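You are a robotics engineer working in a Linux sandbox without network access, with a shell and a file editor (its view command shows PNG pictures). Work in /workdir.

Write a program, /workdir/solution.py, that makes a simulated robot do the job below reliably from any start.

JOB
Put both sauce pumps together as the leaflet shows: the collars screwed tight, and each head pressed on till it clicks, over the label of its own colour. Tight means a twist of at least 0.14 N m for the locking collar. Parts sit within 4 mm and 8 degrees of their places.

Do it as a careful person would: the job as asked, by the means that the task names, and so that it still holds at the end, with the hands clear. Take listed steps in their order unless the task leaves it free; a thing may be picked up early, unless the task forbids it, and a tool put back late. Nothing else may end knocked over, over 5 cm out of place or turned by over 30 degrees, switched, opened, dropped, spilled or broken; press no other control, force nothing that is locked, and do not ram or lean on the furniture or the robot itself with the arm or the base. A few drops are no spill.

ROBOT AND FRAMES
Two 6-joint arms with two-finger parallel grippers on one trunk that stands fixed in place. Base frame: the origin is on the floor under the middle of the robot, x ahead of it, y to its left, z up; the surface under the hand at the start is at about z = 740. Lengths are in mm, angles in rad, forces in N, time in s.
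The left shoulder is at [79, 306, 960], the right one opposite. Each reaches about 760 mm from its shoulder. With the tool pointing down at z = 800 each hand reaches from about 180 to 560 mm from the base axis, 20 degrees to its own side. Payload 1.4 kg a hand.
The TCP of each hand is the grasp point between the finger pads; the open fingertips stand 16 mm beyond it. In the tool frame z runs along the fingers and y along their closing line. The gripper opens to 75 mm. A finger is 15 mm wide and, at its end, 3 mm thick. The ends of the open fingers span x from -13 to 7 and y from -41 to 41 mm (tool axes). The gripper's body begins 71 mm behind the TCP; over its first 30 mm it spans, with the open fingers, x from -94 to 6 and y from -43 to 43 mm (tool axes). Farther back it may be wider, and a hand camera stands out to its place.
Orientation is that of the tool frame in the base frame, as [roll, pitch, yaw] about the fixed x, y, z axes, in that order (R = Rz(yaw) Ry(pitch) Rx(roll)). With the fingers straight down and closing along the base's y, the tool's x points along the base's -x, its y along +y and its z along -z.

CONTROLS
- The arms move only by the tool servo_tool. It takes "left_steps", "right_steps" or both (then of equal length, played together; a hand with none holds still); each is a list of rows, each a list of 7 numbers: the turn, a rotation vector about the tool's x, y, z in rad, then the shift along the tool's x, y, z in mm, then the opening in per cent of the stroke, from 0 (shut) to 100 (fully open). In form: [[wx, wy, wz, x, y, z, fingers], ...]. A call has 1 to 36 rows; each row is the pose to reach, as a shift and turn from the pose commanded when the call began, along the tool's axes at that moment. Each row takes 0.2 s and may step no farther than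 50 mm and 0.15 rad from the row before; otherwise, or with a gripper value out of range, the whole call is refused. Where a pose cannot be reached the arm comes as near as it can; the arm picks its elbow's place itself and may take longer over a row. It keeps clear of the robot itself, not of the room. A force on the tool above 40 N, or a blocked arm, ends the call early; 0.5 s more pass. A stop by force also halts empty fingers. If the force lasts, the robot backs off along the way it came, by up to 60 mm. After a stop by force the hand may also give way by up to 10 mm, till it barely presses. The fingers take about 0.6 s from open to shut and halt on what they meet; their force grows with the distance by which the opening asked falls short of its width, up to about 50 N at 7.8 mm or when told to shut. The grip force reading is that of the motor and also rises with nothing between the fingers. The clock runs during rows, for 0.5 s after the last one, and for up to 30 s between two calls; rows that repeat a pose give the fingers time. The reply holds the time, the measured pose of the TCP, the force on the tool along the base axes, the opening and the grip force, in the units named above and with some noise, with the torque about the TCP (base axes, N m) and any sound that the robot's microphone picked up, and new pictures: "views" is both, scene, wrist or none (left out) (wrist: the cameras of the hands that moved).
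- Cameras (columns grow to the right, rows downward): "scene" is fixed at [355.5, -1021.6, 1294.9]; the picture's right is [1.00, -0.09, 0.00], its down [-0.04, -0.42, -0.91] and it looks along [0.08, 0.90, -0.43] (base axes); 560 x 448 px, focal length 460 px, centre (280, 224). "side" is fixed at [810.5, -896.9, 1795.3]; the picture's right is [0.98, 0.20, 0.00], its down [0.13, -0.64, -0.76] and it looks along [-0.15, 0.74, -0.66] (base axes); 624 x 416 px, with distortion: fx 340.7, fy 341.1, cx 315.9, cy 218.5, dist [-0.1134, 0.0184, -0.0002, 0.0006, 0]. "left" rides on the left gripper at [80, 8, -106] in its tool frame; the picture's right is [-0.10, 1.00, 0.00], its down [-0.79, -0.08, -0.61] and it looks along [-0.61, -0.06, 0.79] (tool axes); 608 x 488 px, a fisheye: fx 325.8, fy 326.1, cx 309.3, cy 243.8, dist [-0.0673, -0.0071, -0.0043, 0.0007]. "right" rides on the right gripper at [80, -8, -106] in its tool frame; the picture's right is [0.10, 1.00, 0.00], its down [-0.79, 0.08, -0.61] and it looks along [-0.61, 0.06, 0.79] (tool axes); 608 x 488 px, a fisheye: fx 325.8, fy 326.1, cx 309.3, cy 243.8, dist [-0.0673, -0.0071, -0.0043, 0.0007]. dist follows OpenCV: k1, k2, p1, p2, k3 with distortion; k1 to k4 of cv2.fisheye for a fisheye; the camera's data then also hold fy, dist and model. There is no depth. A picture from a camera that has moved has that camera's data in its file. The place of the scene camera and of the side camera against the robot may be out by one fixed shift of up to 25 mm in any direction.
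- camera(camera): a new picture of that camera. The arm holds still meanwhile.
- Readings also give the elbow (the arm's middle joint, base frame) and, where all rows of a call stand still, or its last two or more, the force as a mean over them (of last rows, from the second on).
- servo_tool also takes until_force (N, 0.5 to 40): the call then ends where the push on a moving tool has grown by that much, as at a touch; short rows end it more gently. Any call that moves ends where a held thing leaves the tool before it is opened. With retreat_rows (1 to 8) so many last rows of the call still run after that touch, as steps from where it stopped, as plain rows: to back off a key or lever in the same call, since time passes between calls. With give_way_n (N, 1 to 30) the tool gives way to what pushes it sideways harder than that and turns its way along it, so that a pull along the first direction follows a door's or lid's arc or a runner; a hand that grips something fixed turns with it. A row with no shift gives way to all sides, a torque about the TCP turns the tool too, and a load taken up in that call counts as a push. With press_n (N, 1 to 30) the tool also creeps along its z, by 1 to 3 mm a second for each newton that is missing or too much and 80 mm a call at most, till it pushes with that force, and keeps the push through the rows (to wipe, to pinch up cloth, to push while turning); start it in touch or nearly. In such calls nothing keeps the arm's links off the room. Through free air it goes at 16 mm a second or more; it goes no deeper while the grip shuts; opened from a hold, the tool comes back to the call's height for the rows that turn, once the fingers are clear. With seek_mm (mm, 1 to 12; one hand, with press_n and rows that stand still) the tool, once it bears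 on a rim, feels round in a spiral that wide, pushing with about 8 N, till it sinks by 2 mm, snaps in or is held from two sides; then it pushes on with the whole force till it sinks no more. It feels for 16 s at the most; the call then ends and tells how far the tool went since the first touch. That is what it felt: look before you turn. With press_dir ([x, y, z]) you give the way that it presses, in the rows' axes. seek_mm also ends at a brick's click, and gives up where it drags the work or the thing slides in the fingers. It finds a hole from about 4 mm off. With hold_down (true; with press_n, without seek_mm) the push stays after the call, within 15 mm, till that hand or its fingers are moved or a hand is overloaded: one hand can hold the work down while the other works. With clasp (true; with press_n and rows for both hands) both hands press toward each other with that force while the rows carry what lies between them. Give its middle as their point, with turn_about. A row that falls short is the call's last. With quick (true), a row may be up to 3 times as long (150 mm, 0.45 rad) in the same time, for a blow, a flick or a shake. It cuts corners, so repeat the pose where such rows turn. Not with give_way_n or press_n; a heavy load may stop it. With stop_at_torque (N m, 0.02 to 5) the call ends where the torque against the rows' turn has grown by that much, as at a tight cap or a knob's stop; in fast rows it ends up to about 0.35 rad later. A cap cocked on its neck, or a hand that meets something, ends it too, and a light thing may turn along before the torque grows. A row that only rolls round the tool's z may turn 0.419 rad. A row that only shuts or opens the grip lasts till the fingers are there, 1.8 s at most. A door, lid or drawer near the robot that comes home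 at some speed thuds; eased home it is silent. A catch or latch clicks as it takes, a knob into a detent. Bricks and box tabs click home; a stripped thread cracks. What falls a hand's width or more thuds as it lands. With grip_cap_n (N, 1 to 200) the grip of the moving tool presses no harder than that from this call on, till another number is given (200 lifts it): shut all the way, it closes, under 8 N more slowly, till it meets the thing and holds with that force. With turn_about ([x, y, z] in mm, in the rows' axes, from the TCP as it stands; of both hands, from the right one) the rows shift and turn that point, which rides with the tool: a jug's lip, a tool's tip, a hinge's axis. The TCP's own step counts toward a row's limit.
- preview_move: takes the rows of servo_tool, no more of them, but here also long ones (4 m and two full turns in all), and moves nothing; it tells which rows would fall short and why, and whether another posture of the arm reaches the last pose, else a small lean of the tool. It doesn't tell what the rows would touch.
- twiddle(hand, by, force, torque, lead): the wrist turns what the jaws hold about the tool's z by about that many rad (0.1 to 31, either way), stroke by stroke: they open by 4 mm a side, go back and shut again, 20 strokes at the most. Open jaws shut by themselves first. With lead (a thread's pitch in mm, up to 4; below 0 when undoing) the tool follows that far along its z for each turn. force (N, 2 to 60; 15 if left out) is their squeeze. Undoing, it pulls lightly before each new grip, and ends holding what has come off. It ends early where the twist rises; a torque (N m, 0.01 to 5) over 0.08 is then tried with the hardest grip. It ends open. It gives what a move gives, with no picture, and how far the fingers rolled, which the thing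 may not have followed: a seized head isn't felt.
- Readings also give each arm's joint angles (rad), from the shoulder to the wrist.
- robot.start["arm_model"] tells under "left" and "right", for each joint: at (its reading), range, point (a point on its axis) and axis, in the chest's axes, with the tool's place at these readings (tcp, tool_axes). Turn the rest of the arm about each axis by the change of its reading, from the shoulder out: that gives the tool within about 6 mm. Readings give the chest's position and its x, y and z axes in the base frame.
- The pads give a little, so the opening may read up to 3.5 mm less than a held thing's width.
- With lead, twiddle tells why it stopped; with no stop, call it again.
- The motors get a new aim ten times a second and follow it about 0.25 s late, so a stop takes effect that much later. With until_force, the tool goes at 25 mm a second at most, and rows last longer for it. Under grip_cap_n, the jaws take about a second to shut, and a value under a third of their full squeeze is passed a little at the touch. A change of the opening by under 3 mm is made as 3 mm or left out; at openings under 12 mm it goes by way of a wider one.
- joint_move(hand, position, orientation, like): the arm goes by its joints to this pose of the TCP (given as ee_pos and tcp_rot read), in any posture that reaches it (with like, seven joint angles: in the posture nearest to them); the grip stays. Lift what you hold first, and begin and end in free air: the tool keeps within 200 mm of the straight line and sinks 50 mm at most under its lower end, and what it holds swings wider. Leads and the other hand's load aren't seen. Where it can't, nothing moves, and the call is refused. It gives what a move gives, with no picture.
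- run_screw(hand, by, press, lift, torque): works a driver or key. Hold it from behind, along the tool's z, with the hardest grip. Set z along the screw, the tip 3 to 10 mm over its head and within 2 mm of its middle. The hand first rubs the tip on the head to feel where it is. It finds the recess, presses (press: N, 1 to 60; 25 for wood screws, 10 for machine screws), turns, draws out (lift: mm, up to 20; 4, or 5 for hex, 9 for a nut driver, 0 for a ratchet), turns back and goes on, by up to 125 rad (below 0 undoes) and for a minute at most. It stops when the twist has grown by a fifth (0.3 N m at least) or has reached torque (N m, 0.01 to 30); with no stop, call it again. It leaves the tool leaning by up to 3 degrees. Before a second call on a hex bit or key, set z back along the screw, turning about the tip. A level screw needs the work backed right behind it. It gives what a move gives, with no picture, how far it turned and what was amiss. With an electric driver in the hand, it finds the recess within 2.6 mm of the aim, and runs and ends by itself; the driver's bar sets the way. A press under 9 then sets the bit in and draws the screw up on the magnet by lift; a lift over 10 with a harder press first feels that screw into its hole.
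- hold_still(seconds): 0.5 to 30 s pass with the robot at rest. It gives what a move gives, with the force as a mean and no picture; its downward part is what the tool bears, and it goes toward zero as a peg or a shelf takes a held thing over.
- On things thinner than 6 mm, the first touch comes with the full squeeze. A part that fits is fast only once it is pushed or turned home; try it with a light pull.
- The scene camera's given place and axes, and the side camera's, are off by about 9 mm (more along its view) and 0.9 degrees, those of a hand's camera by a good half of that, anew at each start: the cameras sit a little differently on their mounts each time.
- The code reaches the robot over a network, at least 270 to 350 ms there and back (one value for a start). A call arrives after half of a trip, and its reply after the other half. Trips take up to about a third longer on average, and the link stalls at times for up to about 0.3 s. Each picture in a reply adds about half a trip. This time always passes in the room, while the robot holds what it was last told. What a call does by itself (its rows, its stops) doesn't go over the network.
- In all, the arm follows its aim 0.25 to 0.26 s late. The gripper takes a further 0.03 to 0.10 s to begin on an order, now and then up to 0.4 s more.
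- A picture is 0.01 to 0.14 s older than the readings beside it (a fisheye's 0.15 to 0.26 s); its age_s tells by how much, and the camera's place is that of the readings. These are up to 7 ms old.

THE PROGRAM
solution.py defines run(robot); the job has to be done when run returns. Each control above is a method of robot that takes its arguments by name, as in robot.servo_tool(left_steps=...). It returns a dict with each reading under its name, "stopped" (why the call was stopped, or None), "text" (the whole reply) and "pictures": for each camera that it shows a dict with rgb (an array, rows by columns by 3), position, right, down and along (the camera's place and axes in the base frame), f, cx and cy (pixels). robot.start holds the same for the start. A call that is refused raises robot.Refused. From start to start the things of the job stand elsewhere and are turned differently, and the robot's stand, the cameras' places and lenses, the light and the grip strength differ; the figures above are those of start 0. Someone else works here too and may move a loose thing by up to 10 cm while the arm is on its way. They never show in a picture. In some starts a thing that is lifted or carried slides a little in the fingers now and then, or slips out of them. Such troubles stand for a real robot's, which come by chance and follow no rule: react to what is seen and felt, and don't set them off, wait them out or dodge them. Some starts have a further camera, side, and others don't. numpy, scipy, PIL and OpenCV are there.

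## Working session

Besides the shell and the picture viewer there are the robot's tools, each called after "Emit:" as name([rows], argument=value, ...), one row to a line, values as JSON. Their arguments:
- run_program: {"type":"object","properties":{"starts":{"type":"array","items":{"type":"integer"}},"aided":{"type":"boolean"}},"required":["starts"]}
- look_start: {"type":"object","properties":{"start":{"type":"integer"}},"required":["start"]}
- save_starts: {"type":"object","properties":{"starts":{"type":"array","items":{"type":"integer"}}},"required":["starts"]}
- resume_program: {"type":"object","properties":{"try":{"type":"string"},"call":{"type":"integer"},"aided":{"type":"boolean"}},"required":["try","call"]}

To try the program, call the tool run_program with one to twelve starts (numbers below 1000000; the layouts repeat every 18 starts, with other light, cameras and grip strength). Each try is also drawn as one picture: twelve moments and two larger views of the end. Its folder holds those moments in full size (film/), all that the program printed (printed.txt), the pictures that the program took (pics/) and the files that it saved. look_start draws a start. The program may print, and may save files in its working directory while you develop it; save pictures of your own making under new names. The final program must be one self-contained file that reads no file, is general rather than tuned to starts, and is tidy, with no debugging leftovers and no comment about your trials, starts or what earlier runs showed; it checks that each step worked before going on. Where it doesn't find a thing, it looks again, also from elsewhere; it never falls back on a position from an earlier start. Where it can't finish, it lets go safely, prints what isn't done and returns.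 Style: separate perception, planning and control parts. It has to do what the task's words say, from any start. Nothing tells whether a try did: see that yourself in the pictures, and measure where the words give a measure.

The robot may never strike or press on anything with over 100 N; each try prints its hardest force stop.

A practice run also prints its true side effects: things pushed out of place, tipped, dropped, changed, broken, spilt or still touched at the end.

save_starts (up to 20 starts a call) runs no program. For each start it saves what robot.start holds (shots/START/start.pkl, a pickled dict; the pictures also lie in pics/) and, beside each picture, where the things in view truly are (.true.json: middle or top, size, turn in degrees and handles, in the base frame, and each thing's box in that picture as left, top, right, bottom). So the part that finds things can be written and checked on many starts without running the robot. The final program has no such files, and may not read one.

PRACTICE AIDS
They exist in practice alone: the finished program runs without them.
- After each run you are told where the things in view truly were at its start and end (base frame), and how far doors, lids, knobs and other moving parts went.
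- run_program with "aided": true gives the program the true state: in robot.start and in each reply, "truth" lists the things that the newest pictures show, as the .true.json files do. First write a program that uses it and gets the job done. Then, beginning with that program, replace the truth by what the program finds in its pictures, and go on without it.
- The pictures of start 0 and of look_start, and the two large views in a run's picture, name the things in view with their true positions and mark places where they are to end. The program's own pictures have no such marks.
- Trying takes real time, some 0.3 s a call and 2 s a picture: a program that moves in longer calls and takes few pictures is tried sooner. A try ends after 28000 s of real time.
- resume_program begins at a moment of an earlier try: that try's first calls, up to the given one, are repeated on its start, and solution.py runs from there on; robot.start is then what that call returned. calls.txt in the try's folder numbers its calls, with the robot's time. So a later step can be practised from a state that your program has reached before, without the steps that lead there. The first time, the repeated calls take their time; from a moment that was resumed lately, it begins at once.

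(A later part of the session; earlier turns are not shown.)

```bash
cd /workdir; cat src/d_*.py src/e_*.py
```

```text
# ======================================================================
# Perception: pictures and the edges in them
# ======================================================================

BRIGHTNESS = np.array([1, 1, 1, 0]) / 3
# By cue: the mix of log colours and texture that rises on the way out of the thing, and the slope of a clear edge.
CUE_MIX = np.array([BRIGHTNESS, BRIGHTNESS, -BRIGHTNESS, (-0.9, 1.15, -0.25, 0), (0.15, -0.95, 0.8, 0), (-0.5, -0.5, 1, 0),
                    BRIGHTNESS, (0, 0, 0, -1)], np.float32)
CUE_SLOPE = np.array([0.04, 0.05, 0.04, 0.06, 0.06, 0.025, 0.04, 0.012])
UNSIGNED = (ANY, SEAM)
PROFILE_STEP = 0.5
WAYS = np.array([np.cos(np.arange(16) * np.pi / 8), np.sin(np.arange(16) * np.pi / 8)], np.float32)


class View:
    """A picture of a hand camera, with the readings that go with it."""

    def __init__(self, picture, side, stances):
        self.side, self.stances = side, stances
        self.rgb = np.asarray(picture["rgb"])
        self.focal = np.array([picture["f"], picture.get("fy", picture["f"])])
        self.centre = np.array([picture["cx"], picture["cy"]])
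        self.distortion = np.asarray(picture["dist"], float)
        colours = np.log(self.rgb.astype(np.float32) + 25)
        grey = colours.mean(-1)
        detail = cv2.GaussianBlur(grey, (0, 0), 0.7) - cv2.GaussianBlur(grey, (0, 0), 2.5)
        self.channels = np.dstack([colours, cv2.GaussianBlur(np.minimum(np.abs(detail), 0.15), (0, 0), 2.0)])
        self.camera = pose(picture["position"], np.array([picture[k] for k in ("right", "down", "along")]).T)
        self.cover = Bulk()

    def _stretch(self, angle):
        square = angle * angle
        k = self.distortion
        return 1 + square * (k[0] + square * (k[1] + square * (k[2] + square * k[3])))

    def project(self, points):
        local = (np.asarray(points, float) - self.camera[:3, 3]) @ self.camera[:3, :3]
        off = np.hypot(local[..., 0], local[..., 1]) + 1e-9
        angle = np.minimum(np.arctan2(off, local[..., 2]), 1.4)
        return self.centre + self.focal * local[..., :2] * (angle * self._stretch(angle) / off)[..., None]

    def rays(self, pixels):
        flat = (np.asarray(pixels, float) - self.centre) / self.focal
        off = np.linalg.norm(flat, axis=-1) + 1e-9
        angle = off
        for _ in range(8):
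            angle = np.minimum(off / self._stretch(angle), 1.4)
        local = np.concatenate([flat * (np.sin(angle) / off)[..., None], np.cos(angle)[..., None]], -1)
        return local @ self.camera[:3, :3].T

    def on_level(self, pixels, z):
        """Where the pixels' rays meet the level plane at z."""
        rays = self.rays(pixels)
        return self.camera[:3, 3] + rays * ((z - self.camera[2, 3]) / np.minimum(rays[..., 2:], -0.02))

    def in_frame(self, pixels, border=4):
        size = np.array(self.rgb.shape[1::-1])
        inside = ((pixels > border) & (pixels < size - 1 - border)).all(-1)
        return inside & (np.linalg.norm((pixels - self.centre) / self.focal, axis=-1) < 0.93)

    def pixel_rates(self, points):
        """How each point's pixel moves with the point: n x 2 x 3."""
        return np.stack([self.project(points + d / 2) - self.project(points - d / 2) for d in np.eye(3)], -1)

    def sample(self, image, pixels):
        grid = pixels.astype(np.float32)
        return cv2.remap(image, grid[..., 0], grid[..., 1], cv2.INTER_LINEAR, borderMode=cv2.BORDER_REPLICATE)

    def edge_profiles(self, pixels, normals, cues, reach):
        """The edge strength (1: clear) along each normal, from -reach to reach pixels."""
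        pad = 6
        count = int(np.ceil(reach / PROFILE_STEP))
        steps = np.arange(-count - pad, count + pad + 1) * PROFILE_STEP
        line = pixels[:, None] + normals[:, None] * steps[:, None]
        along = (normals[:, ::-1] * (1, -1))[:, None]
        values = sum(self.sample(self.channels, line + along * k) for k in (-1.2, 0, 1.2)) / 3
        if (cues == WIRE).any():
            strip = np.array([self.sample(self.channels, line + along * k) for k in np.arange(-8, 8.1, 1.6)]) @ BRIGHTNESS
            values[..., 3] = np.minimum(np.abs(np.diff(strip, 2, axis=0)), 0.2).mean(0)
        slope = ndimage.gaussian_filter1d(values, 1.4, axis=1, order=1) / PROFILE_STEP
        bend = ndimage.gaussian_filter1d(values[..., :3], 2.0, axis=1, order=2, truncate=6) / PROFILE_STEP ** 2
        signed = np.maximum(np.einsum("nkc,nc->nk", slope, CUE_MIX[cues]), 0)
        unsigned = np.sqrt((slope[..., :3] ** 2 + 2.5 * (cues == SEAM)[:, None, None] * bend ** 2).mean(-1))
        strength = np.where(np.isin(cues, UNSIGNED)[:, None], unsigned, signed) / CUE_SLOPE[cues][:, None]
        return steps[pad:-pad], strength[:, pad:-pad]

    def nearest_edges(self, pixels, normals, cues, reach):
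        """How far out the best edge within reach lies from each pixel, and how clear it is (0 to 1)."""
        steps, strength = self.edge_profiles(pixels, normals, cues, reach + 0.5)
        inner = strength[:, 1:-1]
        peaks = (inner >= strength[:, :-2]) & (inner > strength[:, 2:])
        merit = peaks * np.sqrt(inner) * np.exp(-0.5 * (steps[1:-1] / (0.6 * reach)) ** 2)
        best = merit.argmax(1) + 1
        before, peak, after = (strength[np.arange(len(best)), best + k] for k in (-1, 0, 1))
        offsets = steps[best] + PROFILE_STEP * np.clip(0.5 * (before - after) / (before - 2 * peak + after - 1e-9), -1, 1)
        return offsets, (merit.max(1) > 0) * peak ** 2 / (peak ** 2 + 0.5)


def oriented_edges(channels, cue):
    """Edge strength (0 to 1) for each of sixteen ways of the normal."""
    level = cv2.GaussianBlur(channels @ CUE_MIX[cue], (0, 0), 0.7)
    slope = np.dstack([cv2.Sobel(level, cv2.CV_32F, *order) / 8 for order in ((1, 0), (0, 1))])
    size = np.linalg.norm(slope, axis=-1, keepdims=True) + np.float32(1e-6)
    agreement = ((slope / size).reshape(-1, 2) @ WAYS).reshape(*level.shape, 16)
    if cue in UNSIGNED:
        agreement = np.abs(agreement)
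    return np.maximum(5 * agreement - 4, 0) * (size ** 2 / (size ** 2 + np.float32(0.6 * CUE_SLOPE[cue]) ** 2))


def spread_out(maps, halve=False):
    maps = cv2.dilate(maps, np.ones((3, 3), np.uint8))
    return np.ascontiguousarray(maps[::2, ::2]) if halve else cv2.GaussianBlur(maps, (0, 0), 0.9)


def way_of(normals):
    return np.rint(np.arctan2(normals[:, 1], normals[:, 0]) * 8 / np.pi).astype(int) % 16


class Outline:
    """The edge points of a shape that a view should show, and how they move with the shape's twist."""

    def __init__(self, view, shape, place, cover):
        eye = view.camera[:3, 3]
        rows = shape.seen_from(apply(inverse(place), eye))
        points = apply(place, rows[:, :3])
        shown = np.flatnonzero(view.in_frame(view.project(points)))
        shown = shown[~shape.bulk(place).hides(eye, points[shown], -0.4)]
        shown = shown[~cover.hides(eye, points[shown], 1.2)]
        self.view, self.rows, self.cues = view, rows[shown], rows[shown, 9].astype(int)
        self.share = rows[shown, 10].sum() / rows[:, 10].sum()
        self.move_to(place)

    def move_to(self, place):
        levers, tangents, outs = (self.rows[:, k:k + 3] @ place[:3, :3].T for k in (0, 3, 6))
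        self.pixels = self.view.project(levers + place[:3, 3])
        rates = self.view.pixel_rates(levers + place[:3, 3])
        tangents, outs = (np.einsum("nij,nj->ni", rates, v) for v in (tangents, outs))
        normals = unit(tangents[:, ::-1] * (1, -1))
        self.normals = normals * np.where((normals * outs).sum(1) < 0, -1, 1)[:, None]
        self.weights = np.minimum(1, np.linalg.norm(tangents, axis=1) * self.rows[:, 10] / 5)
        self.rates = np.concatenate([rates, np.cross(levers[:, None], rates)], -1)
        self.normal_rates = np.einsum("ni,nij->nj", self.normals, self.rates)

    def doubt(self, covariance):
        """How many pixels the edges may be off."""
        return np.sqrt(np.percentile(((self.normal_rates @ covariance) * self.normal_rates).sum(1), 80))

    def search(self, covariance):
        """The twist that lays the outline best on the picture's edges, by a swarm of guesses from coarse to fine."""
        chance = np.random.default_rng(0)
        doubt = self.doubt(covariance)
        top_level = int(np.clip(np.log2(doubt / 1.5), 0, 3))
        some = chance.permutation(len(self.pixels))[:260]
        root = np.linalg.cholesky(covariance + np.eye(6) * 1e-10)
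        rates, ways, cues = self.rates[some] @ root, way_of(self.normals[some]), self.cues[some]
        weights = self.weights[some] * np.where(cues == ANY, 1, 1.5)
        low = np.maximum(self.pixels.min(0) - 3.5 * doubt - 6, 0).astype(int)
        high = (self.pixels.max(0) + 3.5 * doubt + 6).astype(int)
        crop = self.view.channels[low[1]:high[1], low[0]:high[0]]
        pyramids = {cue: [oriented_edges(crop, cue)] for cue in set(cues)}
        for pyramid, _ in itertools.product(pyramids.values(), range(top_level)):
            pyramid.append(spread_out(pyramid[-1], halve=True))
        count = 300 * (1 + top_level)
        guesses = chance.normal(size=(count * (2 + top_level), 6)) * 1.2
        guesses[0] = 0
        firmness = np.einsum("nij,nik->jk", rates, rates) / len(rates)
        for level in range(top_level, -1, -1):
            maps = {cue: spread_out(pyramid[level]) for cue, pyramid in pyramids.items()}
            for narrow in (1.6, 1.0, 0.6):
                moved = (guesses @ rates.reshape(-1, 6).T).reshape(len(guesses), -1, 2) + self.pixels[some] - low
                cells = np.rint(moved / 2 ** level).astype(np.int32)
                scores = -0.003 * (guesses ** 2).sum(1)
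                for cue, strengths in maps.items():
                    of_cue = cues == cue
                    across = cells[:, of_cue, 0].clip(0, strengths.shape[1] - 1)
                    down = cells[:, of_cue, 1].clip(0, strengths.shape[0] - 1)
                    scores += strengths[down, across, ways[of_cue]] @ weights[of_cue] / weights.sum()
                best = guesses[np.argsort(-scores)[:20]]
                scatter = np.linalg.cholesky(np.linalg.inv(6 * firmness / (narrow * 2 ** level) ** 2 + 5 * np.eye(6)))
                guesses = np.vstack([best, best[chance.integers(0, 20, count)] + chance.normal(size=(count, 6)) @ scatter.T])
        return root @ best[0]


# The twist that fits best, what the picture tells of it (as information matrix and vector),
# the share of the expected edges that were found, and how much edge was expected.
Fit = namedtuple("Fit", "twist information evidence quality extent")
NO_FIT = Fit(np.zeros(6), np.zeros((6, 6)), np.zeros(6), 0.0, 0.0)
PIXEL_NOISE = 0.6
EDGE_BIAS = 0.3


def fit_shape(view, shape, place, covariance, cover):
    """Fits a shape that is expected at a place, within the covariance of its twist."""
    outline = Outline(view, shape, place, cover)
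    twist = np.zeros(6)
    for least in (1.3, 8.0):
        if outline.weights.sum() > 6 and outline.doubt(covariance) > least:
            twist = twist + outline.search(covariance / (1 if least < 2 else 16))
            outline = Outline(view, shape, nudged(place, twist), cover)
    if outline.weights.sum() <= 6:
        return NO_FIT
    prior = block_diag(np.linalg.inv(covariance + np.diag([1e-4] * 3 + [1e-8] * 3)), EDGE_BIAS ** -2)
    for reach in (3.0, 2.2, 1.8):
        offsets, clearness = view.nearest_edges(outline.pixels, outline.normals, outline.cues, reach)
        rates = np.c_[outline.normal_rates, np.where(outline.cues == WIRE, 3, 1)]
        misses = offsets
        offsets = offsets + rates[:, :6] @ twist
        for _ in range(3):
            weights = outline.weights * clearness / (1 + (misses / (0.33 * reach * rates[:, 6] ** 0.5)) ** 2)
            weighted = rates.T * weights / PIXEL_NOISE ** 2
            information, evidence = weighted @ rates, weighted @ offsets
            solution = np.linalg.solve(information + prior, evidence)
            misses = offsets - rates @ solution
        twist = solution[:6]
        outline.move_to(nudged(place, twist))
    of_bias = information[:6, 6] / (information[6, 6] + prior[6, 6])
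    found = outline.weights @ (clearness * (np.abs(misses) < rates[:, 6] ** 0.5)) / outline.weights.sum()
    return Fit(twist, information[:6, :6] - np.outer(of_bias, information[6, :6]), evidence[:6] - of_bias * evidence[6],
               found, outline.weights.sum())


# ======================================================================
# Perception: one Kalman filter over the arms' errors and the things' poses
# ======================================================================

SIDES = ("left", "right")
# The read joints, how hard each is driven (-1 to 1), and the fingers' opening.
Stance = namedtuple("Stance", "joints drive opening")
# An arm's errors: its joints' offsets, play and sag, the twists of its base and camera, and a rest that drifts.
OFFSET, PLAY, SAG, BASE, MOUNT, REST = (slice(k, k + 6) for k in range(0, 36, 6))
USUAL_ERRORS = np.r_[np.zeros(6), -0.0036, -0.0014, -0.0008, -0.0019, -0.0023, -0.0014, 0, 0, 0, 0.008, 0.018, 0,
                     np.zeros(18)]
ERROR_SPREAD = np.r_[0.012, 0.014, 0.017, 0.05, 0.035, 0.045, np.full(6, 0.0008), 0, 0.001, 0.001, 0.008, 0.01, 0,
                     8, 8, 9, 0.02, 0.022, 0, 4.5, 4, 5, 0.006, 0.006, 0.006, 0.7, 0.7, 0.7, 0.003, 0.003, 0.003]
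SHAPE_ERROR = np.diag(np.square([0.12, 0.12, 0.12, 0.002, 0.002, 0.002]))
SCALE_ERROR = 0.005
GOOD_FIT = 0.33


def spread(level, vertical, tilt, yaw):
    """The covariance of a twist."""
    return np.diag(np.square([level, level, vertical, tilt, tilt, yaw]))


class Arm:
    """Where an arm's hand and camera truly are, from its readings and the errors learnt so far."""

    def __init__(self, side, start, slot):
        self.side, self.slot = side, slot
        self.kinematics = Kinematics(start["arm_model"][side], np.array(start["chest position"]))
        self.errors = USUAL_ERRORS.copy()
        self.lens = View(start["pictures"][side], side, None)
        self.mount = inverse(read_tool(start, side)) @ self.lens.camera
        self.stance = Stance(self.kinematics.solve(read_tool(start, side)), np.zeros(6), start[side + "_grip_width"])
        self.refresh()

    def refresh(self):
        joints, drive, _ = self.stance
        self.load = self.kinematics.gravity(joints)
        self.bias = self.errors[OFFSET] + self.errors[SAG] * self.load
        self.footing = nudged(pose(self.kinematics.base), self.errors[BASE]) @ pose(-self.kinematics.base)
        tool, points, axes = self.kinematics.forward(joints + self.bias + self.errors[PLAY] * drive)
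        self.points, self.axes = apply(self.footing, points), axes @ self.footing[:3, :3].T
        self.tool = nudged(self.footing @ tool, self.errors[REST])
        self.eye = nudged(self.mount, self.errors[MOUNT])

    def joint_rates(self):
        """The twist about the base frame's origin for a turn of each joint."""
        return np.vstack([np.cross(self.points, self.axes).T, self.axes.T])

    def rates(self, of_camera):
        """The twist of the tool or the camera about the base frame's origin for each of the errors."""
        joints = self.joint_rates()
        mount = about(-apply(self.tool, self.eye[:3, 3])) @ block_diag(*[self.tool[:3, :3]] * 2)
        return np.hstack([joints, joints * self.stance.drive, joints * self.load, about(-self.points[0]),
                          mount * of_camera, about(-self.tool[:3, 3])])

    def joints_for(self, tools):
        return self.kinematics.solve(inverse(self.footing) @ tools) - self.bias

    def tool_at(self, joints):
        return self.footing @ self.kinematics.tool(joints + self.bias)

    def hand_bulk(self, tool, opening):
        return gripper_bulk(tool, opening) + Bulk([(CAMERA_STALK, tool), (CAMERA_BODY, tool @ self.eye)])

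    def links_at(self, joints):
        _, points, axes = self.kinematics.forward(joints + self.bias)
        return link_bulk(apply(self.footing, points), axes)

    def bulk(self):
        return self.hand_bulk(self.tool, self.stance.opening) + self.links_at(self.stance.joints)


def read_tool(reply, side):
    roll, pitch, yaw = reply[side + "_tcp_rot"]
    return pose(reply[side + "_ee_pos"], rotation(EZ * yaw) @ rotation(EY * pitch) @ rotation(EX * roll))


class Thing:
    """A thing on the table; while an arm holds it, its place is counted in that tool's frame."""

    def __init__(self, kind, place, slot):
        self.kind, self.place, self.slot = kind, place, slot
        self.holder = None
        self.lost = False

    @property
    def pose(self):
        return self.holder.tool @ self.place if self.holder else self.place

    @property
    def middle(self):
        return apply(self.pose, EZ * self.kind.height / 2)

    def bulk(self):
        return self.kind.shape.bulk(self.pose)


class Scene:
    """All that is known of the arms and the things, with the covariance of it."""

    def __init__(self, start):
        size = len(ERROR_SPREAD)
        self.arms = {side: Arm(side, start, slice(k * size, (k + 1) * size)) for k, side in enumerate(SIDES)}
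        self.covariance = np.diag(np.tile(ERROR_SPREAD, 2) ** 2)
        self.things = []
        self.clutter = Bulk()

    def stances(self):
        return {side: arm.stance for side, arm in self.arms.items()}

    def take_stances(self, stances):
        """Takes new readings; the farther an arm has moved, the less its last rest of error holds."""
        for side, stance in stances.items():
            arm = self.arms[side]
            kept = np.exp(-np.linalg.norm(stance.joints - arm.stance.joints) / 0.6
                          - 0.02 * np.abs(stance.drive - arm.stance.drive).sum())
            rest = np.arange(len(self.covariance))[arm.slot][REST]
            arm.errors[REST] *= kept
            self.covariance[rest] *= kept
            self.covariance[:, rest] *= kept
            self.covariance[rest, rest] += (1 - kept ** 2) * ERROR_SPREAD[REST] ** 2
            arm.stance = stance
            arm.refresh()

    def add(self, kind, place, covariance):
        thing = Thing(kind, place, slice(len(self.covariance), len(self.covariance) + 6))
        self.covariance = block_diag(self.covariance, covariance)
        self.things.append(thing)
        return thing

    def put(self, thing, place, covariance):
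        """Forgets what was known of a thing's pose, for this."""
        thing.place, thing.holder, thing.lost = place, None, False
        self.covariance[thing.slot] = self.covariance[:, thing.slot] = 0
        self.covariance[thing.slot, thing.slot] = covariance

    def loosen(self, thing, covariance):
        self.covariance[thing.slot, thing.slot] += covariance

    def hand_over(self, thing, holder):
        """From now on the thing rides with an arm's tool or, with None, stays where it is."""
        place, rates = thing.pose, self._rates(thing)
        if holder:
            rates[:, holder.slot] -= holder.rates(False)
        rates = about(place[:3, 3]) @ rates
        if holder:
            rates, place = block_diag(*[holder.tool[:3, :3].T] * 2) @ rates, inverse(holder.tool) @ place
        change = np.eye(len(self.covariance))
        change[thing.slot] = rates
        self.covariance = change @ self.covariance @ change.T
        thing.place, thing.holder = place, holder

    def _rates(self, thing):
        """A thing's twist about the base frame's origin for each number of the filter's state."""
        rates = np.zeros((6, len(self.covariance)))
        rates[:, thing.slot] = about(-thing.pose[:3, 3])
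        if thing.holder:
            rates[:, thing.slot] = rates[:, thing.slot] @ block_diag(*[thing.holder.tool[:3, :3]] * 2)
            rates[:, thing.holder.slot] = thing.holder.rates(False)
        return rates

    def doubt_between(self, thing, other, point):
        """The covariance of the point's shift on one thing against the other."""
        rates = (about(point) @ (self._rates(thing) - self._rates(other)))[:3]
        return rates @ self.covariance @ rates.T

    def _absorb(self, rates, information, evidence):
        across = self.covariance @ rates.T
        gain = across @ np.linalg.inv(np.eye(len(rates)) + information @ rates @ across)
        self.covariance = self.covariance - gain @ information @ across.T
        self.covariance = (self.covariance + self.covariance.T) / 2
        change = gain @ evidence
        for arm in self.arms.values():
            arm.errors += change[arm.slot]
            arm.refresh()
        for thing in self.things:
            thing.place = nudged(thing.place, change[thing.slot])

    def insist(self, thing, weights, amount, noise):
        """Takes it as known, within noise, that the weighted sum of the thing's own twist is that amount."""
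        rates = np.zeros((1, len(self.covariance)))
        rates[0, thing.slot] = weights
        self._absorb(rates, np.array([[noise ** -2]]), np.array([amount * noise ** -2]))

    def _absorb_fit(self, rates, fit, sight=np.zeros(3)):
        """Learns from a fit, allowing that the shape is not exact and that its size tells its distance only so well."""
        depth = np.r_[SCALE_ERROR * sight, 0, 0, 0]
        damping = np.linalg.inv(np.eye(6) + fit.information @ (SHAPE_ERROR + np.outer(depth, depth)))
        self._absorb(rates, damping @ fit.information, damping @ fit.evidence)

    def cover(self, side, but=None):
        """What may hide things from an arm's camera."""
        pieces = list(self.clutter.pieces)
        for arm in self.arms.values():
            pieces += (gripper_bulk(arm.tool, arm.stance.opening) if arm.side == side else arm.bulk()).pieces
        return Bulk(pieces + [piece for thing in self.things if thing is not but and not thing.lost
                              for piece in thing.bulk().pieces])

    def aim(self, view):
        """Sets the view's camera where the filter has it."""
        self.take_stances(view.stances)
        arm = self.arms[view.side]
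        view.camera = arm.tool @ arm.eye
        view.cover = gripper_bulk(arm.tool, arm.stance.opening)
        return arm

    def _rates_in(self, view, thing):
        """A thing's twist against a view's camera for each number of the filter's state."""
        arm = self.aim(view)
        rates = self._rates(thing)
        rates[:, arm.slot] -= arm.rates(True)
        return about(thing.pose[:3, 3]) @ rates

    def fit(self, view, thing, looser=0):
        """Fits a thing in a view without learning from it."""
        rates = self._rates_in(view, thing)
        covariance = rates @ self.covariance @ rates.T + SHAPE_ERROR + looser
        return fit_shape(view, thing.kind.shape, thing.pose, covariance, self.cover(view.side, thing))

    def seen_at(self, view, thing, place):
        """Learns that a thing shows roughly at this place in a view."""
        rates, information = self._rates_in(view, thing), np.linalg.inv(spread(3, 3, 0.015, 0.01))
        self._absorb(rates, information, information @ difference(place, thing.pose))

    def doubt_again(self):
        """Keeps the estimates but forgets how sure it was of the arms, to go over the same views once more."""
        size = 2 * len(ERROR_SPREAD)
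        self.covariance = block_diag(np.diag(np.tile(ERROR_SPREAD, 2) ** 2) / 4, self.covariance[size:, size:])

    def study_fingers(self, view):
        """Learns from the fingers in a view how its camera sits on the hand."""
        arm = self.aim(view)
        rates = np.zeros((6, len(self.covariance)))
        rates[:, arm.slot] = about(arm.tool[:3, 3]) @ (arm.rates(False) - arm.rates(True))
        fit = fit_shape(view, fingers_shape(arm.stance.opening), arm.tool, rates @ self.covariance @ rates.T, Bulk())
        if fit.quality > 0.45:
            self._absorb_fit(rates, fit)
        return fit

    def study(self, view, things):
        """Learns from how these things show in a view, one after the other; gives their fits."""
        fits = {}
        for thing in things:
            if not thing.lost:
                fits[thing] = self.fit(view, thing)
                if fits[thing].quality > GOOD_FIT:
                    self._absorb_fit(self._rates_in(view, thing), fits[thing], thing.pose[:3, 3] - view.camera[:3, 3])
        self.aim(view)
        return fits
```

```bash
cd /workdir; cat src/f_*.py src/g_*.py
```

```text
# ======================================================================
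# Perception: finding things whose place is not known
# ======================================================================

WORK_AREA = np.array([(150.0, -720.0), (760.0, 800.0)])
STANDING = np.eye(4)


def worth_of_sight(sight):
    """How much a camera tells of a point, from the vector to it: more from near and from above."""
    distance = np.linalg.norm(sight, axis=-1)
    return np.clip(sight[..., 2] / distance * 5 - 2.3, 0, 1) * np.minimum(1, 300 / distance) ** 2


def sight_of(views, points):
    """How well some views together show each point."""
    return sum((view.in_frame(view.project(points), 40) * ~view.cover.hides(view.camera[:3, 3], points, 10)
                * worth_of_sight(view.camera[:3, 3] - points) for view in views), np.zeros(len(points)))


class FloorPlan:
    """Views laid onto level planes, where a thing's level edges show in their true size and place."""

    def __init__(self, views, area=WORK_AREA, cell=1.5):
        self.views, self.cell, self.low = views, cell, area[0]
        self.size = np.ceil((area[1] - area[0]) / cell / 8).astype(int) * 8
        self.clear = [self._clear_pixels(view) for view in views]

    @staticmethod
    def _clear_pixels(view):
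        """Where the picture shows more than the robot's own gripper."""
        rows, columns = view.rgb.shape[:2]
        pixels = np.dstack(np.meshgrid(np.arange(2, columns, 4), np.arange(2, rows, 4))).astype(float)
        eye = view.camera[:3, 3]
        hidden = view.cover.hides(eye, eye + 260 * view.rays(pixels.reshape(-1, 2)), 4).reshape(pixels.shape[:2])
        return cv2.resize((view.in_frame(pixels) & ~hidden).astype(np.float32), (columns, rows))

    def place_of(self, rows, columns):
        return self.low + self.cell * np.stack([columns, rows], -1)

    def layers(self, z):
        """For each view: the window of the plan that it shows at that height, its pixels there, and their weight."""
        columns, rows = np.meshgrid(*(np.arange(3.5, size, 8) for size in self.size))
        points = np.dstack([self.place_of(rows, columns), np.full(rows.shape, z)])
        for view, clear in zip(self.views, self.clear):
            pixels = view.project(points)
            weight = view.in_frame(pixels) * worth_of_sight(view.camera[:3, 3] - points)
            if weight.any():
                coarse = ndimage.find_objects((weight > 0).astype(int))[0]
                pixels, weight = (cv2.resize(a[coarse].astype(np.float32), None, fx=8, fy=8) for a in (pixels, weight))
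                window = tuple(slice(8 * part.start, 8 * part.stop) for part in coarse)
                yield view, window, pixels, cv2.erode(weight * view.sample(clear, pixels), np.ones((7, 7)))

    def edges(self, z, cue):
        total = np.zeros((*self.size[::-1], 16), np.float32)
        weights = np.full(self.size[::-1], 0.25, np.float32)
        for view, window, pixels, weight in self.layers(z):
            total[window] += spread_out(oriented_edges(view.sample(view.channels, pixels), cue)) * weight[..., None]
            weights[window] += weight
        return np.ascontiguousarray(total.transpose(2, 0, 1)) / weights

    def likely_places(self, kind, rest, count):
        """The poses at which a thing that rests in this way matches the plan best."""
        points, outs, cues = level_edges(kind.shape, rest)
        levels = np.round(points[:, 2] / 4) * 4 + TABLE + TRAY_FLOOR / 2
        folds = kind.folds if rest[2, 2] ** 2 > 0.99 else 1
        step = 2.5 * self.cell / np.linalg.norm(points[:, :2], axis=1).max()
        yaws = np.arange(0, 2 * np.pi / folds, max(step, 0.05)) if folds else np.zeros(1)
        scores = np.zeros((len(yaws), *self.size[::-1]), np.float32)
        pad = int(np.linalg.norm(points[:, :2], axis=1).max() / self.cell) + 2
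        for level, cue in set(zip(levels, cues)):
            alike = (levels == level) & (cues == cue)
            if alike.sum() > 2:
                maps = np.pad(self.edges(level, cue), ((0, 0), (pad, pad), (pad, pad)))
                for score, yaw in zip(scores, yaws):
                    turn = rotation(EZ * yaw).T
                    cells = np.rint((points[alike] @ turn)[:, :2] / self.cell).astype(int) + pad
                    for (column, row), way in zip(cells, way_of(outs[alike] @ turn)):
                        score += maps[way, row:row + self.size[1], column:column + self.size[0]]
        best = scores.max(0)
        rows, columns = np.nonzero((best == ndimage.maximum_filter(best, int(16 / self.cell))) & (best > 0))
        order = np.argsort(-best[rows, columns])[:count]
        return [upright(*self.place_of(row, column), TABLE + TRAY_FLOOR / 2, yaws[scores[:, row, column].argmax()]) @ rest
                for row, column in zip(rows[order], columns[order])]

    def cloth(self):
        """The heap of dull red cloth on the table, as slabs where all views show its colour."""
        pieces = []
        for z in TABLE + np.arange(12.5, 165, 25):
            votes, weights = (np.zeros(self.size[::-1], np.float32) for _ in range(2))
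            for view, window, pixels, weight in self.layers(z):
                red, green, blue, _ = np.moveaxis(view.sample(view.channels, pixels), -1, 0)
                votes[window] += weight * ((red - green > 0.2) & (green - blue < 0.2))
                weights[window] += weight
            filled = cv2.morphologyEx((votes > 0.8 * weights + 0.05).astype(np.uint8), cv2.MORPH_CLOSE, np.ones((3, 3)))
            filled = cv2.morphologyEx(filled, cv2.MORPH_OPEN, np.ones((int(42 / self.cell) | 1,) * 2))
            filled = cv2.erode(filled, np.ones((int(10 / self.cell) | 1,) * 2))
            tile = int(70 / self.cell)
            for row, column in itertools.product(*(range(0, size, tile) for size in filled.shape)):
                cells = np.argwhere(filled[row:row + tile, column:column + tile])
                if len(cells) > 4 * tile:
                    corners = self.place_of(*(cv2.convexHull(cells.astype(np.int32))[:, 0] + (row, column)).T)
                    pieces.append((Solid([(*c, z + dz) for c in corners for dz in (-12.5, 12.5)], 12.0), np.eye(4)))
        return Bulk(pieces)


def level_edges(shape, rest, count=90):
    """Points, ways out and cues of the level edges that a resting thing shows from above."""
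    found = []
    for k in range(8):
        eye = apply(inverse(rest), 400 * EZ + 200 * rotation(EZ * (k + 0.5) * np.pi / 4)[0])
        rows = shape.seen_from(eye)
        rows = rows[~shape.bulk(np.eye(4)).hides(eye, rows[:, :3], -0.4)]
        points, tangents, outs = apply(rest, rows[:, :3]), rows[:, 3:6] @ rest[:3, :3].T, rows[:, 6:9] @ rest[:3, :3].T
        across = np.cross(tangents, EZ)
        across *= np.where((across * outs).sum(1) < 0, -1, 1)[:, None]
        found.append(np.c_[points, across, rows[:, 9]][np.abs(tangents[:, 2]) < 0.25])
    found = np.vstack(found)
    found = found[np.random.default_rng(0).permutation(len(found))[:count]]
    return found[:, :3], found[:, 3:6], found[:, 6].astype(int)


def weigh(views, kind, place, cover):
    """Fits a likely place in the nearest views together; gives the pose and how well it fits."""
    middle = apply(place, EZ * kind.height / 2)
    views = [view for view in views if view.in_frame(view.project(middle), 25)
             and not (view.cover + cover).hides(view.camera[:3, 3], middle[None], 0)[0]]
    views = sorted(views, key=lambda view: np.linalg.norm(view.camera[:3, 3] - middle))[:4]
    for covariance in (spread(2.5, 2.5, 0.01, 0.06), spread(0.6, 0.6, 0.003, 0.01), spread(0.3, 0.3, 0.002, 0.005)):
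        fits = [fit_shape(view, kind.shape, place, covariance, view.cover + cover) for view in views] + [NO_FIT]
        information = sum(fit.information for fit in fits) + np.linalg.inv(covariance)
        place = nudged(place, np.linalg.solve(information, sum(fit.evidence for fit in fits)))
    return place, sum(fit.quality * fit.extent for fit in fits) / (sum(fit.extent for fit in fits) + 8)


def sight_stand(scene, views):
    """Finds the stand in one of these views of one arm whose errors are not yet known, and learns from it."""
    best, best_merit = None, 0
    for view in views:
        scene.aim(view)
        for place in FloorPlan([view], cell=4.0).likely_places(STAND, STANDING, 2):
            sight = unit(place[:3, 3] - view.camera[:3, 3])
            covariance = spread(5, 5, 0.05, 0.05) + block_diag(18 ** 2 * np.outer(sight, sight), np.zeros((3, 3)))
            fit = fit_shape(view, STAND.shape, place, covariance, view.cover)
            merit = (fit.quality - 0.45) * fit.extent
            if merit > best_merit:
                best, best_merit = (view, nudged(place, fit.twist)), merit
    if best is None:
        return None
    view, place = best
    stand = next((thing for thing in scene.things if thing.kind is STAND), None)
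    stand = stand or scene.add(STAND, upright(*place[:2, 3], TABLE, yaw_of(place)), spread(50, 0.05, 0.0003, 0.3))
    scene.seen_at(view, stand, place)
    return stand


def trays_of(scene):
    return [thing for thing in scene.things if thing.kind in TRAYS.values()]


def floor_at(scene, point):
    """The height of the tray's floor or the table there."""
    in_tray = any((np.abs(apply(inverse(tray.pose), point)[:2]) < TRAY_HALF).all() for tray in trays_of(scene))
    return TABLE + TRAY_FLOOR * in_tray


def cup_places(scene, kind):
    if kind.name not in CUPS:
        return []
    x, y, _ = CUPS[kind.name]
    return [tray.pose @ pose((x if tray.kind is TRAYS["left"] else -x, y, TRAY_FLOOR)) for tray in trays_of(scene)]


def standing(scene, place):
    return upright(*place[:2, 3], floor_at(scene, place[:3, 3]), yaw_of(place))


def find_trays(scene, views, stand):
    for side, kind in TRAYS.items():
        own = [view for view in views if view.side == side]
        area = WORK_AREA.copy()
        area[SIDES.index(side), 1] = stand.pose[1, 3]
        places = [upright(*place[:2, 3], TABLE, yaw_of(place) + flip) for flip in (0, np.pi)
                  for place in FloorPlan(own, area, 4.0).likely_places(kind, STANDING, 2)]
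        place, quality = max((weigh(own, kind, place, stand.bulk()) for place in places), key=lambda found: found[1])
        if quality > GOOD_FIT:
            scene.add(kind, upright(*place[:2, 3], TABLE, yaw_of(place)), spread(4, 0.05, 0.0003, 0.02))


def find_parts(scene, plan, kind, count):
    """Places for parts of a kind with how well they fit, the best first, apart from the things that are known."""
    known = [thing for thing in scene.things if not thing.lost]
    cover = Bulk(piece for thing in known for piece in thing.bulk().pieces) + scene.clutter
    taken = [(thing.kind, thing.pose) for thing in known if thing not in trays_of(scene)]

    def vacant(place):
        return all(np.linalg.norm((place - other)[:2, 3]) > 15 and kind.shape.bulk(place).gap(sort.shape.bulk(other), 0) > -3
                   for sort, other in taken)

    places = [standing(scene, place) for place in plan.likely_places(kind, STANDING, 3 * count + 3)]
    weighed = [weigh(plan.views, kind, place, cover) for place in filter(vacant, places + cup_places(scene, kind))]
    found = []
    for place, quality in sorted(weighed, key=lambda entry: -entry[1]):
        if vacant(place):
            found.append((standing(scene, place), quality))
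            taken.append((kind, place))
    return found


def learn_layout(scene, views):
    """Finds the stand and the trays in the first views of both arms, and with them the arms' errors."""
    stand = None
    for side in SIDES:
        own = [view for view in views if view.side == side]
        for view in own[:2]:
            scene.study_fingers(view)
        stand = sight_stand(scene, own) or stand
        for view in own:
            scene.study(view, scene.things)
    if stand:
        find_trays(scene, views, stand)
        review(scene, views)
    return stand


def review(scene, views):
    """Goes over all views once more, so that each one's camera is placed by all that is known by now."""
    present = scene.stances()
    for view in views:
        scene.study(view, scene.things)
    scene.doubt_again()
    for side in SIDES:
        for view in [view for view in views if view.side == side][:2]:
            scene.study_fingers(view)
    for view in views:
        scene.study(view, scene.things)
    scene.take_stances(present)


# ======================================================================
# Planning: routes, lookouts and grips
# ======================================================================

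ROBOT_BODY = Bulk((solid, np.eye(4)) for solid in (block((-200, -440, 835), (150, 440, 893), 30.0),
                                                   drum(75, 893, 1750, spacing=30.0)))
TRAVEL_MARGIN = 22.0
ARM_MARGIN = 28.0
LEEWAY = 0.05


class Snag(Exception):
    """A step did not go as planned."""


class NoRoute(Snag):
    """An arm cannot get to a posture."""


def outward(side):
    return 1 if side == "left" else -1


def tool_turn(azimuth, pitch, lean=0.0):
    """Fingers down, the camera behind them as seen along azimuth; pitch swings the fingers ahead."""
    return rotation(EZ * azimuth) @ rotation(-EY * pitch) @ rotation(EX * lean) @ FINGERS_DOWN


def posture(arm, radius, bearing, z, pitch=0.0, roll=0.0, lean=0.0):
    """The joints that put the tool at a radius and bearing from the arm's base; bearings grow outward."""
    bearing, roll, lean = (angle * outward(arm.side) for angle in (bearing, roll, lean))
    position = arm.kinematics.base * (1, 1, 0) + (radius * np.cos(bearing), radius * np.sin(bearing), z)
    return arm.kinematics.solve(pose(position, tool_turn(bearing, pitch, lean) @ rotation(-EZ * roll)))


def parked(arm):
    return posture(arm, 280, 0.35, 1010, 0.15)


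def survey_postures(arm):
    return [posture(arm, *numbers) for numbers in (
        (265, 0.45, 975, -0.1, 0.0, 0.0), (375, 0.55, 1000, 0.15, -0.4, 0.1), (430, 0.05, 1000, 0.35, 0.3, 0.0),
        (270, -0.1, 975, -0.08, -0.3, 0.15), (330, -0.4, 1000, 0.1, 0.8, -0.2), (440, -0.55, 1000, 0.3, -0.3, 0.0),
        (400, -0.95, 1010, 0.3, 0.2, -0.1), (290, -0.9, 990, 0.0, -0.2, 0.1))]


class Space:
    """The room that one arm has to move in, with what it carries."""

    def __init__(self, scene, arm, ignored=(), with_other_arm=True, reserved=Bulk(), floor=TABLE - 6):
        self.arm, self.floor = arm, floor
        self.things = Bulk(scene.clutter.pieces + [piece for thing in scene.things for piece in thing.bulk().pieces
                                                   if not (thing.holder is arm or thing.lost or thing in ignored)])
        self.other_arm = Bulk(piece for other in scene.arms.values() if other is not arm and with_other_arm
                              for piece in other.bulk().pieces) + reserved
        self.load = [(solid, thing.place) for thing in scene.things if thing.holder is arm
                     for solid in thing.kind.shape.solids]
        self.far_edge = far_edge(scene)

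    def clearance(self, joints, opening, enough=TRAVEL_MARGIN):
        """The least gap between the arm in that posture and all else, but no more than enough."""
        tool = self.arm.tool_at(joints)
        hand, links = self.arm.hand_bulk(tool, opening), self.arm.links_at(joints)
        body = Bulk(hand.pieces[2 * len(FINGER):] + links.pieces[1:])
        hand = hand + Bulk((solid, tool @ place) for solid, place in self.load)
        enough = min(enough, body.lowest() - TABLE - TRAY_FLOOR, hand.lowest() - self.floor)
        if self.far_edge is not None:
            enough = min(enough, -(hand.corners() @ self.far_edge[:3]).max() - self.far_edge[3])
        enough = (hand + Bulk(links.pieces[1:])).gap(self.things, enough)
        enough = hand.gap(ROBOT_BODY, enough + 10) - 10
        return (hand + links).gap(self.other_arm, enough + ARM_MARGIN) - ARM_MARGIN

    def raised(self, joints, rise):
        """The posture with the tool higher, and nearer the base if it has to be."""
        tool = self.arm.tool_at(joints)
        inward = unit((self.arm.kinematics.base - tool[:3, 3]) * (1, 1, 0))
        options = self.arm.joints_for(np.array([shifted(tool, EZ * rise + inward * back) for back in range(0, 260, 20)]))
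        usable = self.arm.kinematics.leeway(options) > min(LEEWAY, self.arm.kinematics.leeway(joints))
        return options[usable.argmax()] if usable.any() else joints

    def route(self, goal, opening):
        """Postures from where the arm is to the goal, as clear of everything as its two ends allow."""
        if not self.arm.kinematics.leeway(goal) > -0.02:
            raise NoRoute(f"the {self.arm.side} arm cannot reach there")
        start = self.arm.stance.joints
        ends = [(self.arm.tool_at(joints)[:3, 3], self.clearance(joints, opening)) for joints in (start, goal)]
        ways = [[start, goal]] + [[start, self.raised(start, up), self.raised(goal, down), goal]
                                  for up, down in ((40, 40), (100, 20), (20, 100), (100, 100), (180, 180))]
        drawn_in = [np.r_[joints[0], parked(self.arm)[1:5], joints[5]] for joints in (start, goal)]
        ways += [[start, self.raised(start, rise), *drawn_in, self.raised(goal, rise), goal] for rise in (60, 160)]
        best, least = None, 12.0
        for way in ways:
            path, shortfall = through(way, 0.035), 0.0
            for joints in path[1:-1]:
                position = self.arm.tool_at(joints)[:3, 3]
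                need = min(TRAVEL_MARGIN, *(gap - 2 + 0.25 * np.linalg.norm(position - end) for end, gap in ends))
                shortfall = max(shortfall, need - self.clearance(joints, opening, need))
                if shortfall >= least:
                    break
            if shortfall < least:
                best, least = path, shortfall
            if least < 0.1:
                break
        if best is None:
            raise NoRoute(f"the {self.arm.side} arm has no clear route")
        return best

    def lookouts(self, point, opening, worth, count, cover=Bulk(), nearest=130.0):
        """Clear postures from which the arm's camera has the point in sight past the cover, the worthiest first.

        worth rates the vectors from the point to the camera.
        """
        arm, chance, size = self.arm, np.random.default_rng(1), 120000
        heights, azimuths = chance.uniform(0.1, 1.0, size), chance.uniform(-np.pi, np.pi, size)
        offsets = np.c_[np.sqrt(1 - heights ** 2)[:, None] * np.c_[np.cos(azimuths), np.sin(azimuths)], heights]
        offsets *= chance.uniform(nearest, 380, (size, 1))
        along = unit(np.c_[chance.uniform(-1.6, 1.6, (size, 2)), -np.ones(size)])
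        across = unit(np.cross(along, np.c_[chance.normal(size=(size, 2)), np.zeros(size)]))
        tools = np.tile(np.eye(4), (size, 1, 1))
        tools[:, :3, :3] = np.stack([np.cross(across, along), across, along], -1)
        tools[:, :3, 3] = point + offsets - tools[:, :3, :3] @ arm.eye[:3, 3]
        seen = np.einsum("nij,ni->nj", tools[:, :3, :3], point - tools[:, :3, 3])
        arm.lens.camera = arm.eye
        joints = arm.joints_for(tools)
        usable = np.flatnonzero(arm.lens.in_frame(arm.lens.project(seen), 75) & (arm.kinematics.leeway(joints) > 0.12))
        usable = usable[~gripper_bulk(np.eye(4), opening).hides(arm.eye[:3, 3], seen[usable], 16)]
        usable = usable[~cover.hides(point, point + offsets[usable], 7)]
        centred = unit(seen[usable] - arm.eye[:3, 3]) @ arm.eye[:3, 2]
        found = []
        for k in usable[np.argsort(-worth(offsets[usable]) * centred)][:400]:
            if all(np.linalg.norm(offsets[k] - offsets[other]) > 45 for other in found):
                if self.clearance(joints[k], opening) >= TRAVEL_MARGIN - 4:
                    found.append(k)
            if len(found) == count:
                break
        return list(joints[found])


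def through(postures, step):
    """A dense path through some postures."""
    path = [postures[0]]
    for start, end in zip(postures, postures[1:]):
        path.extend(np.linspace(start, end, 1 + max(1, int(np.ceil(np.abs(end - start).max() / step))))[1:])
    return path


def tray_corners(tray):
    return apply(tray.pose, np.c_[rounded_rectangle(*TRAY_HALF), np.zeros(4)])


def far_edge(scene):
    """The plane behind the trays, leaning back like the leaflet that stands there."""
    trays = trays_of(scene)
    if len(trays) < 2:
        return None
    away = unit(np.cross(trays[0].pose[:3, 3] - trays[1].pose[:3, 3], EZ))
    away *= np.sign(away[0])
    reach = max((tray_corners(tray) @ away).max() for tray in trays) + 90
    normal = unit(away - 0.4 * EZ)
    return np.r_[normal, -normal @ (away * reach + EZ * TABLE)]
```

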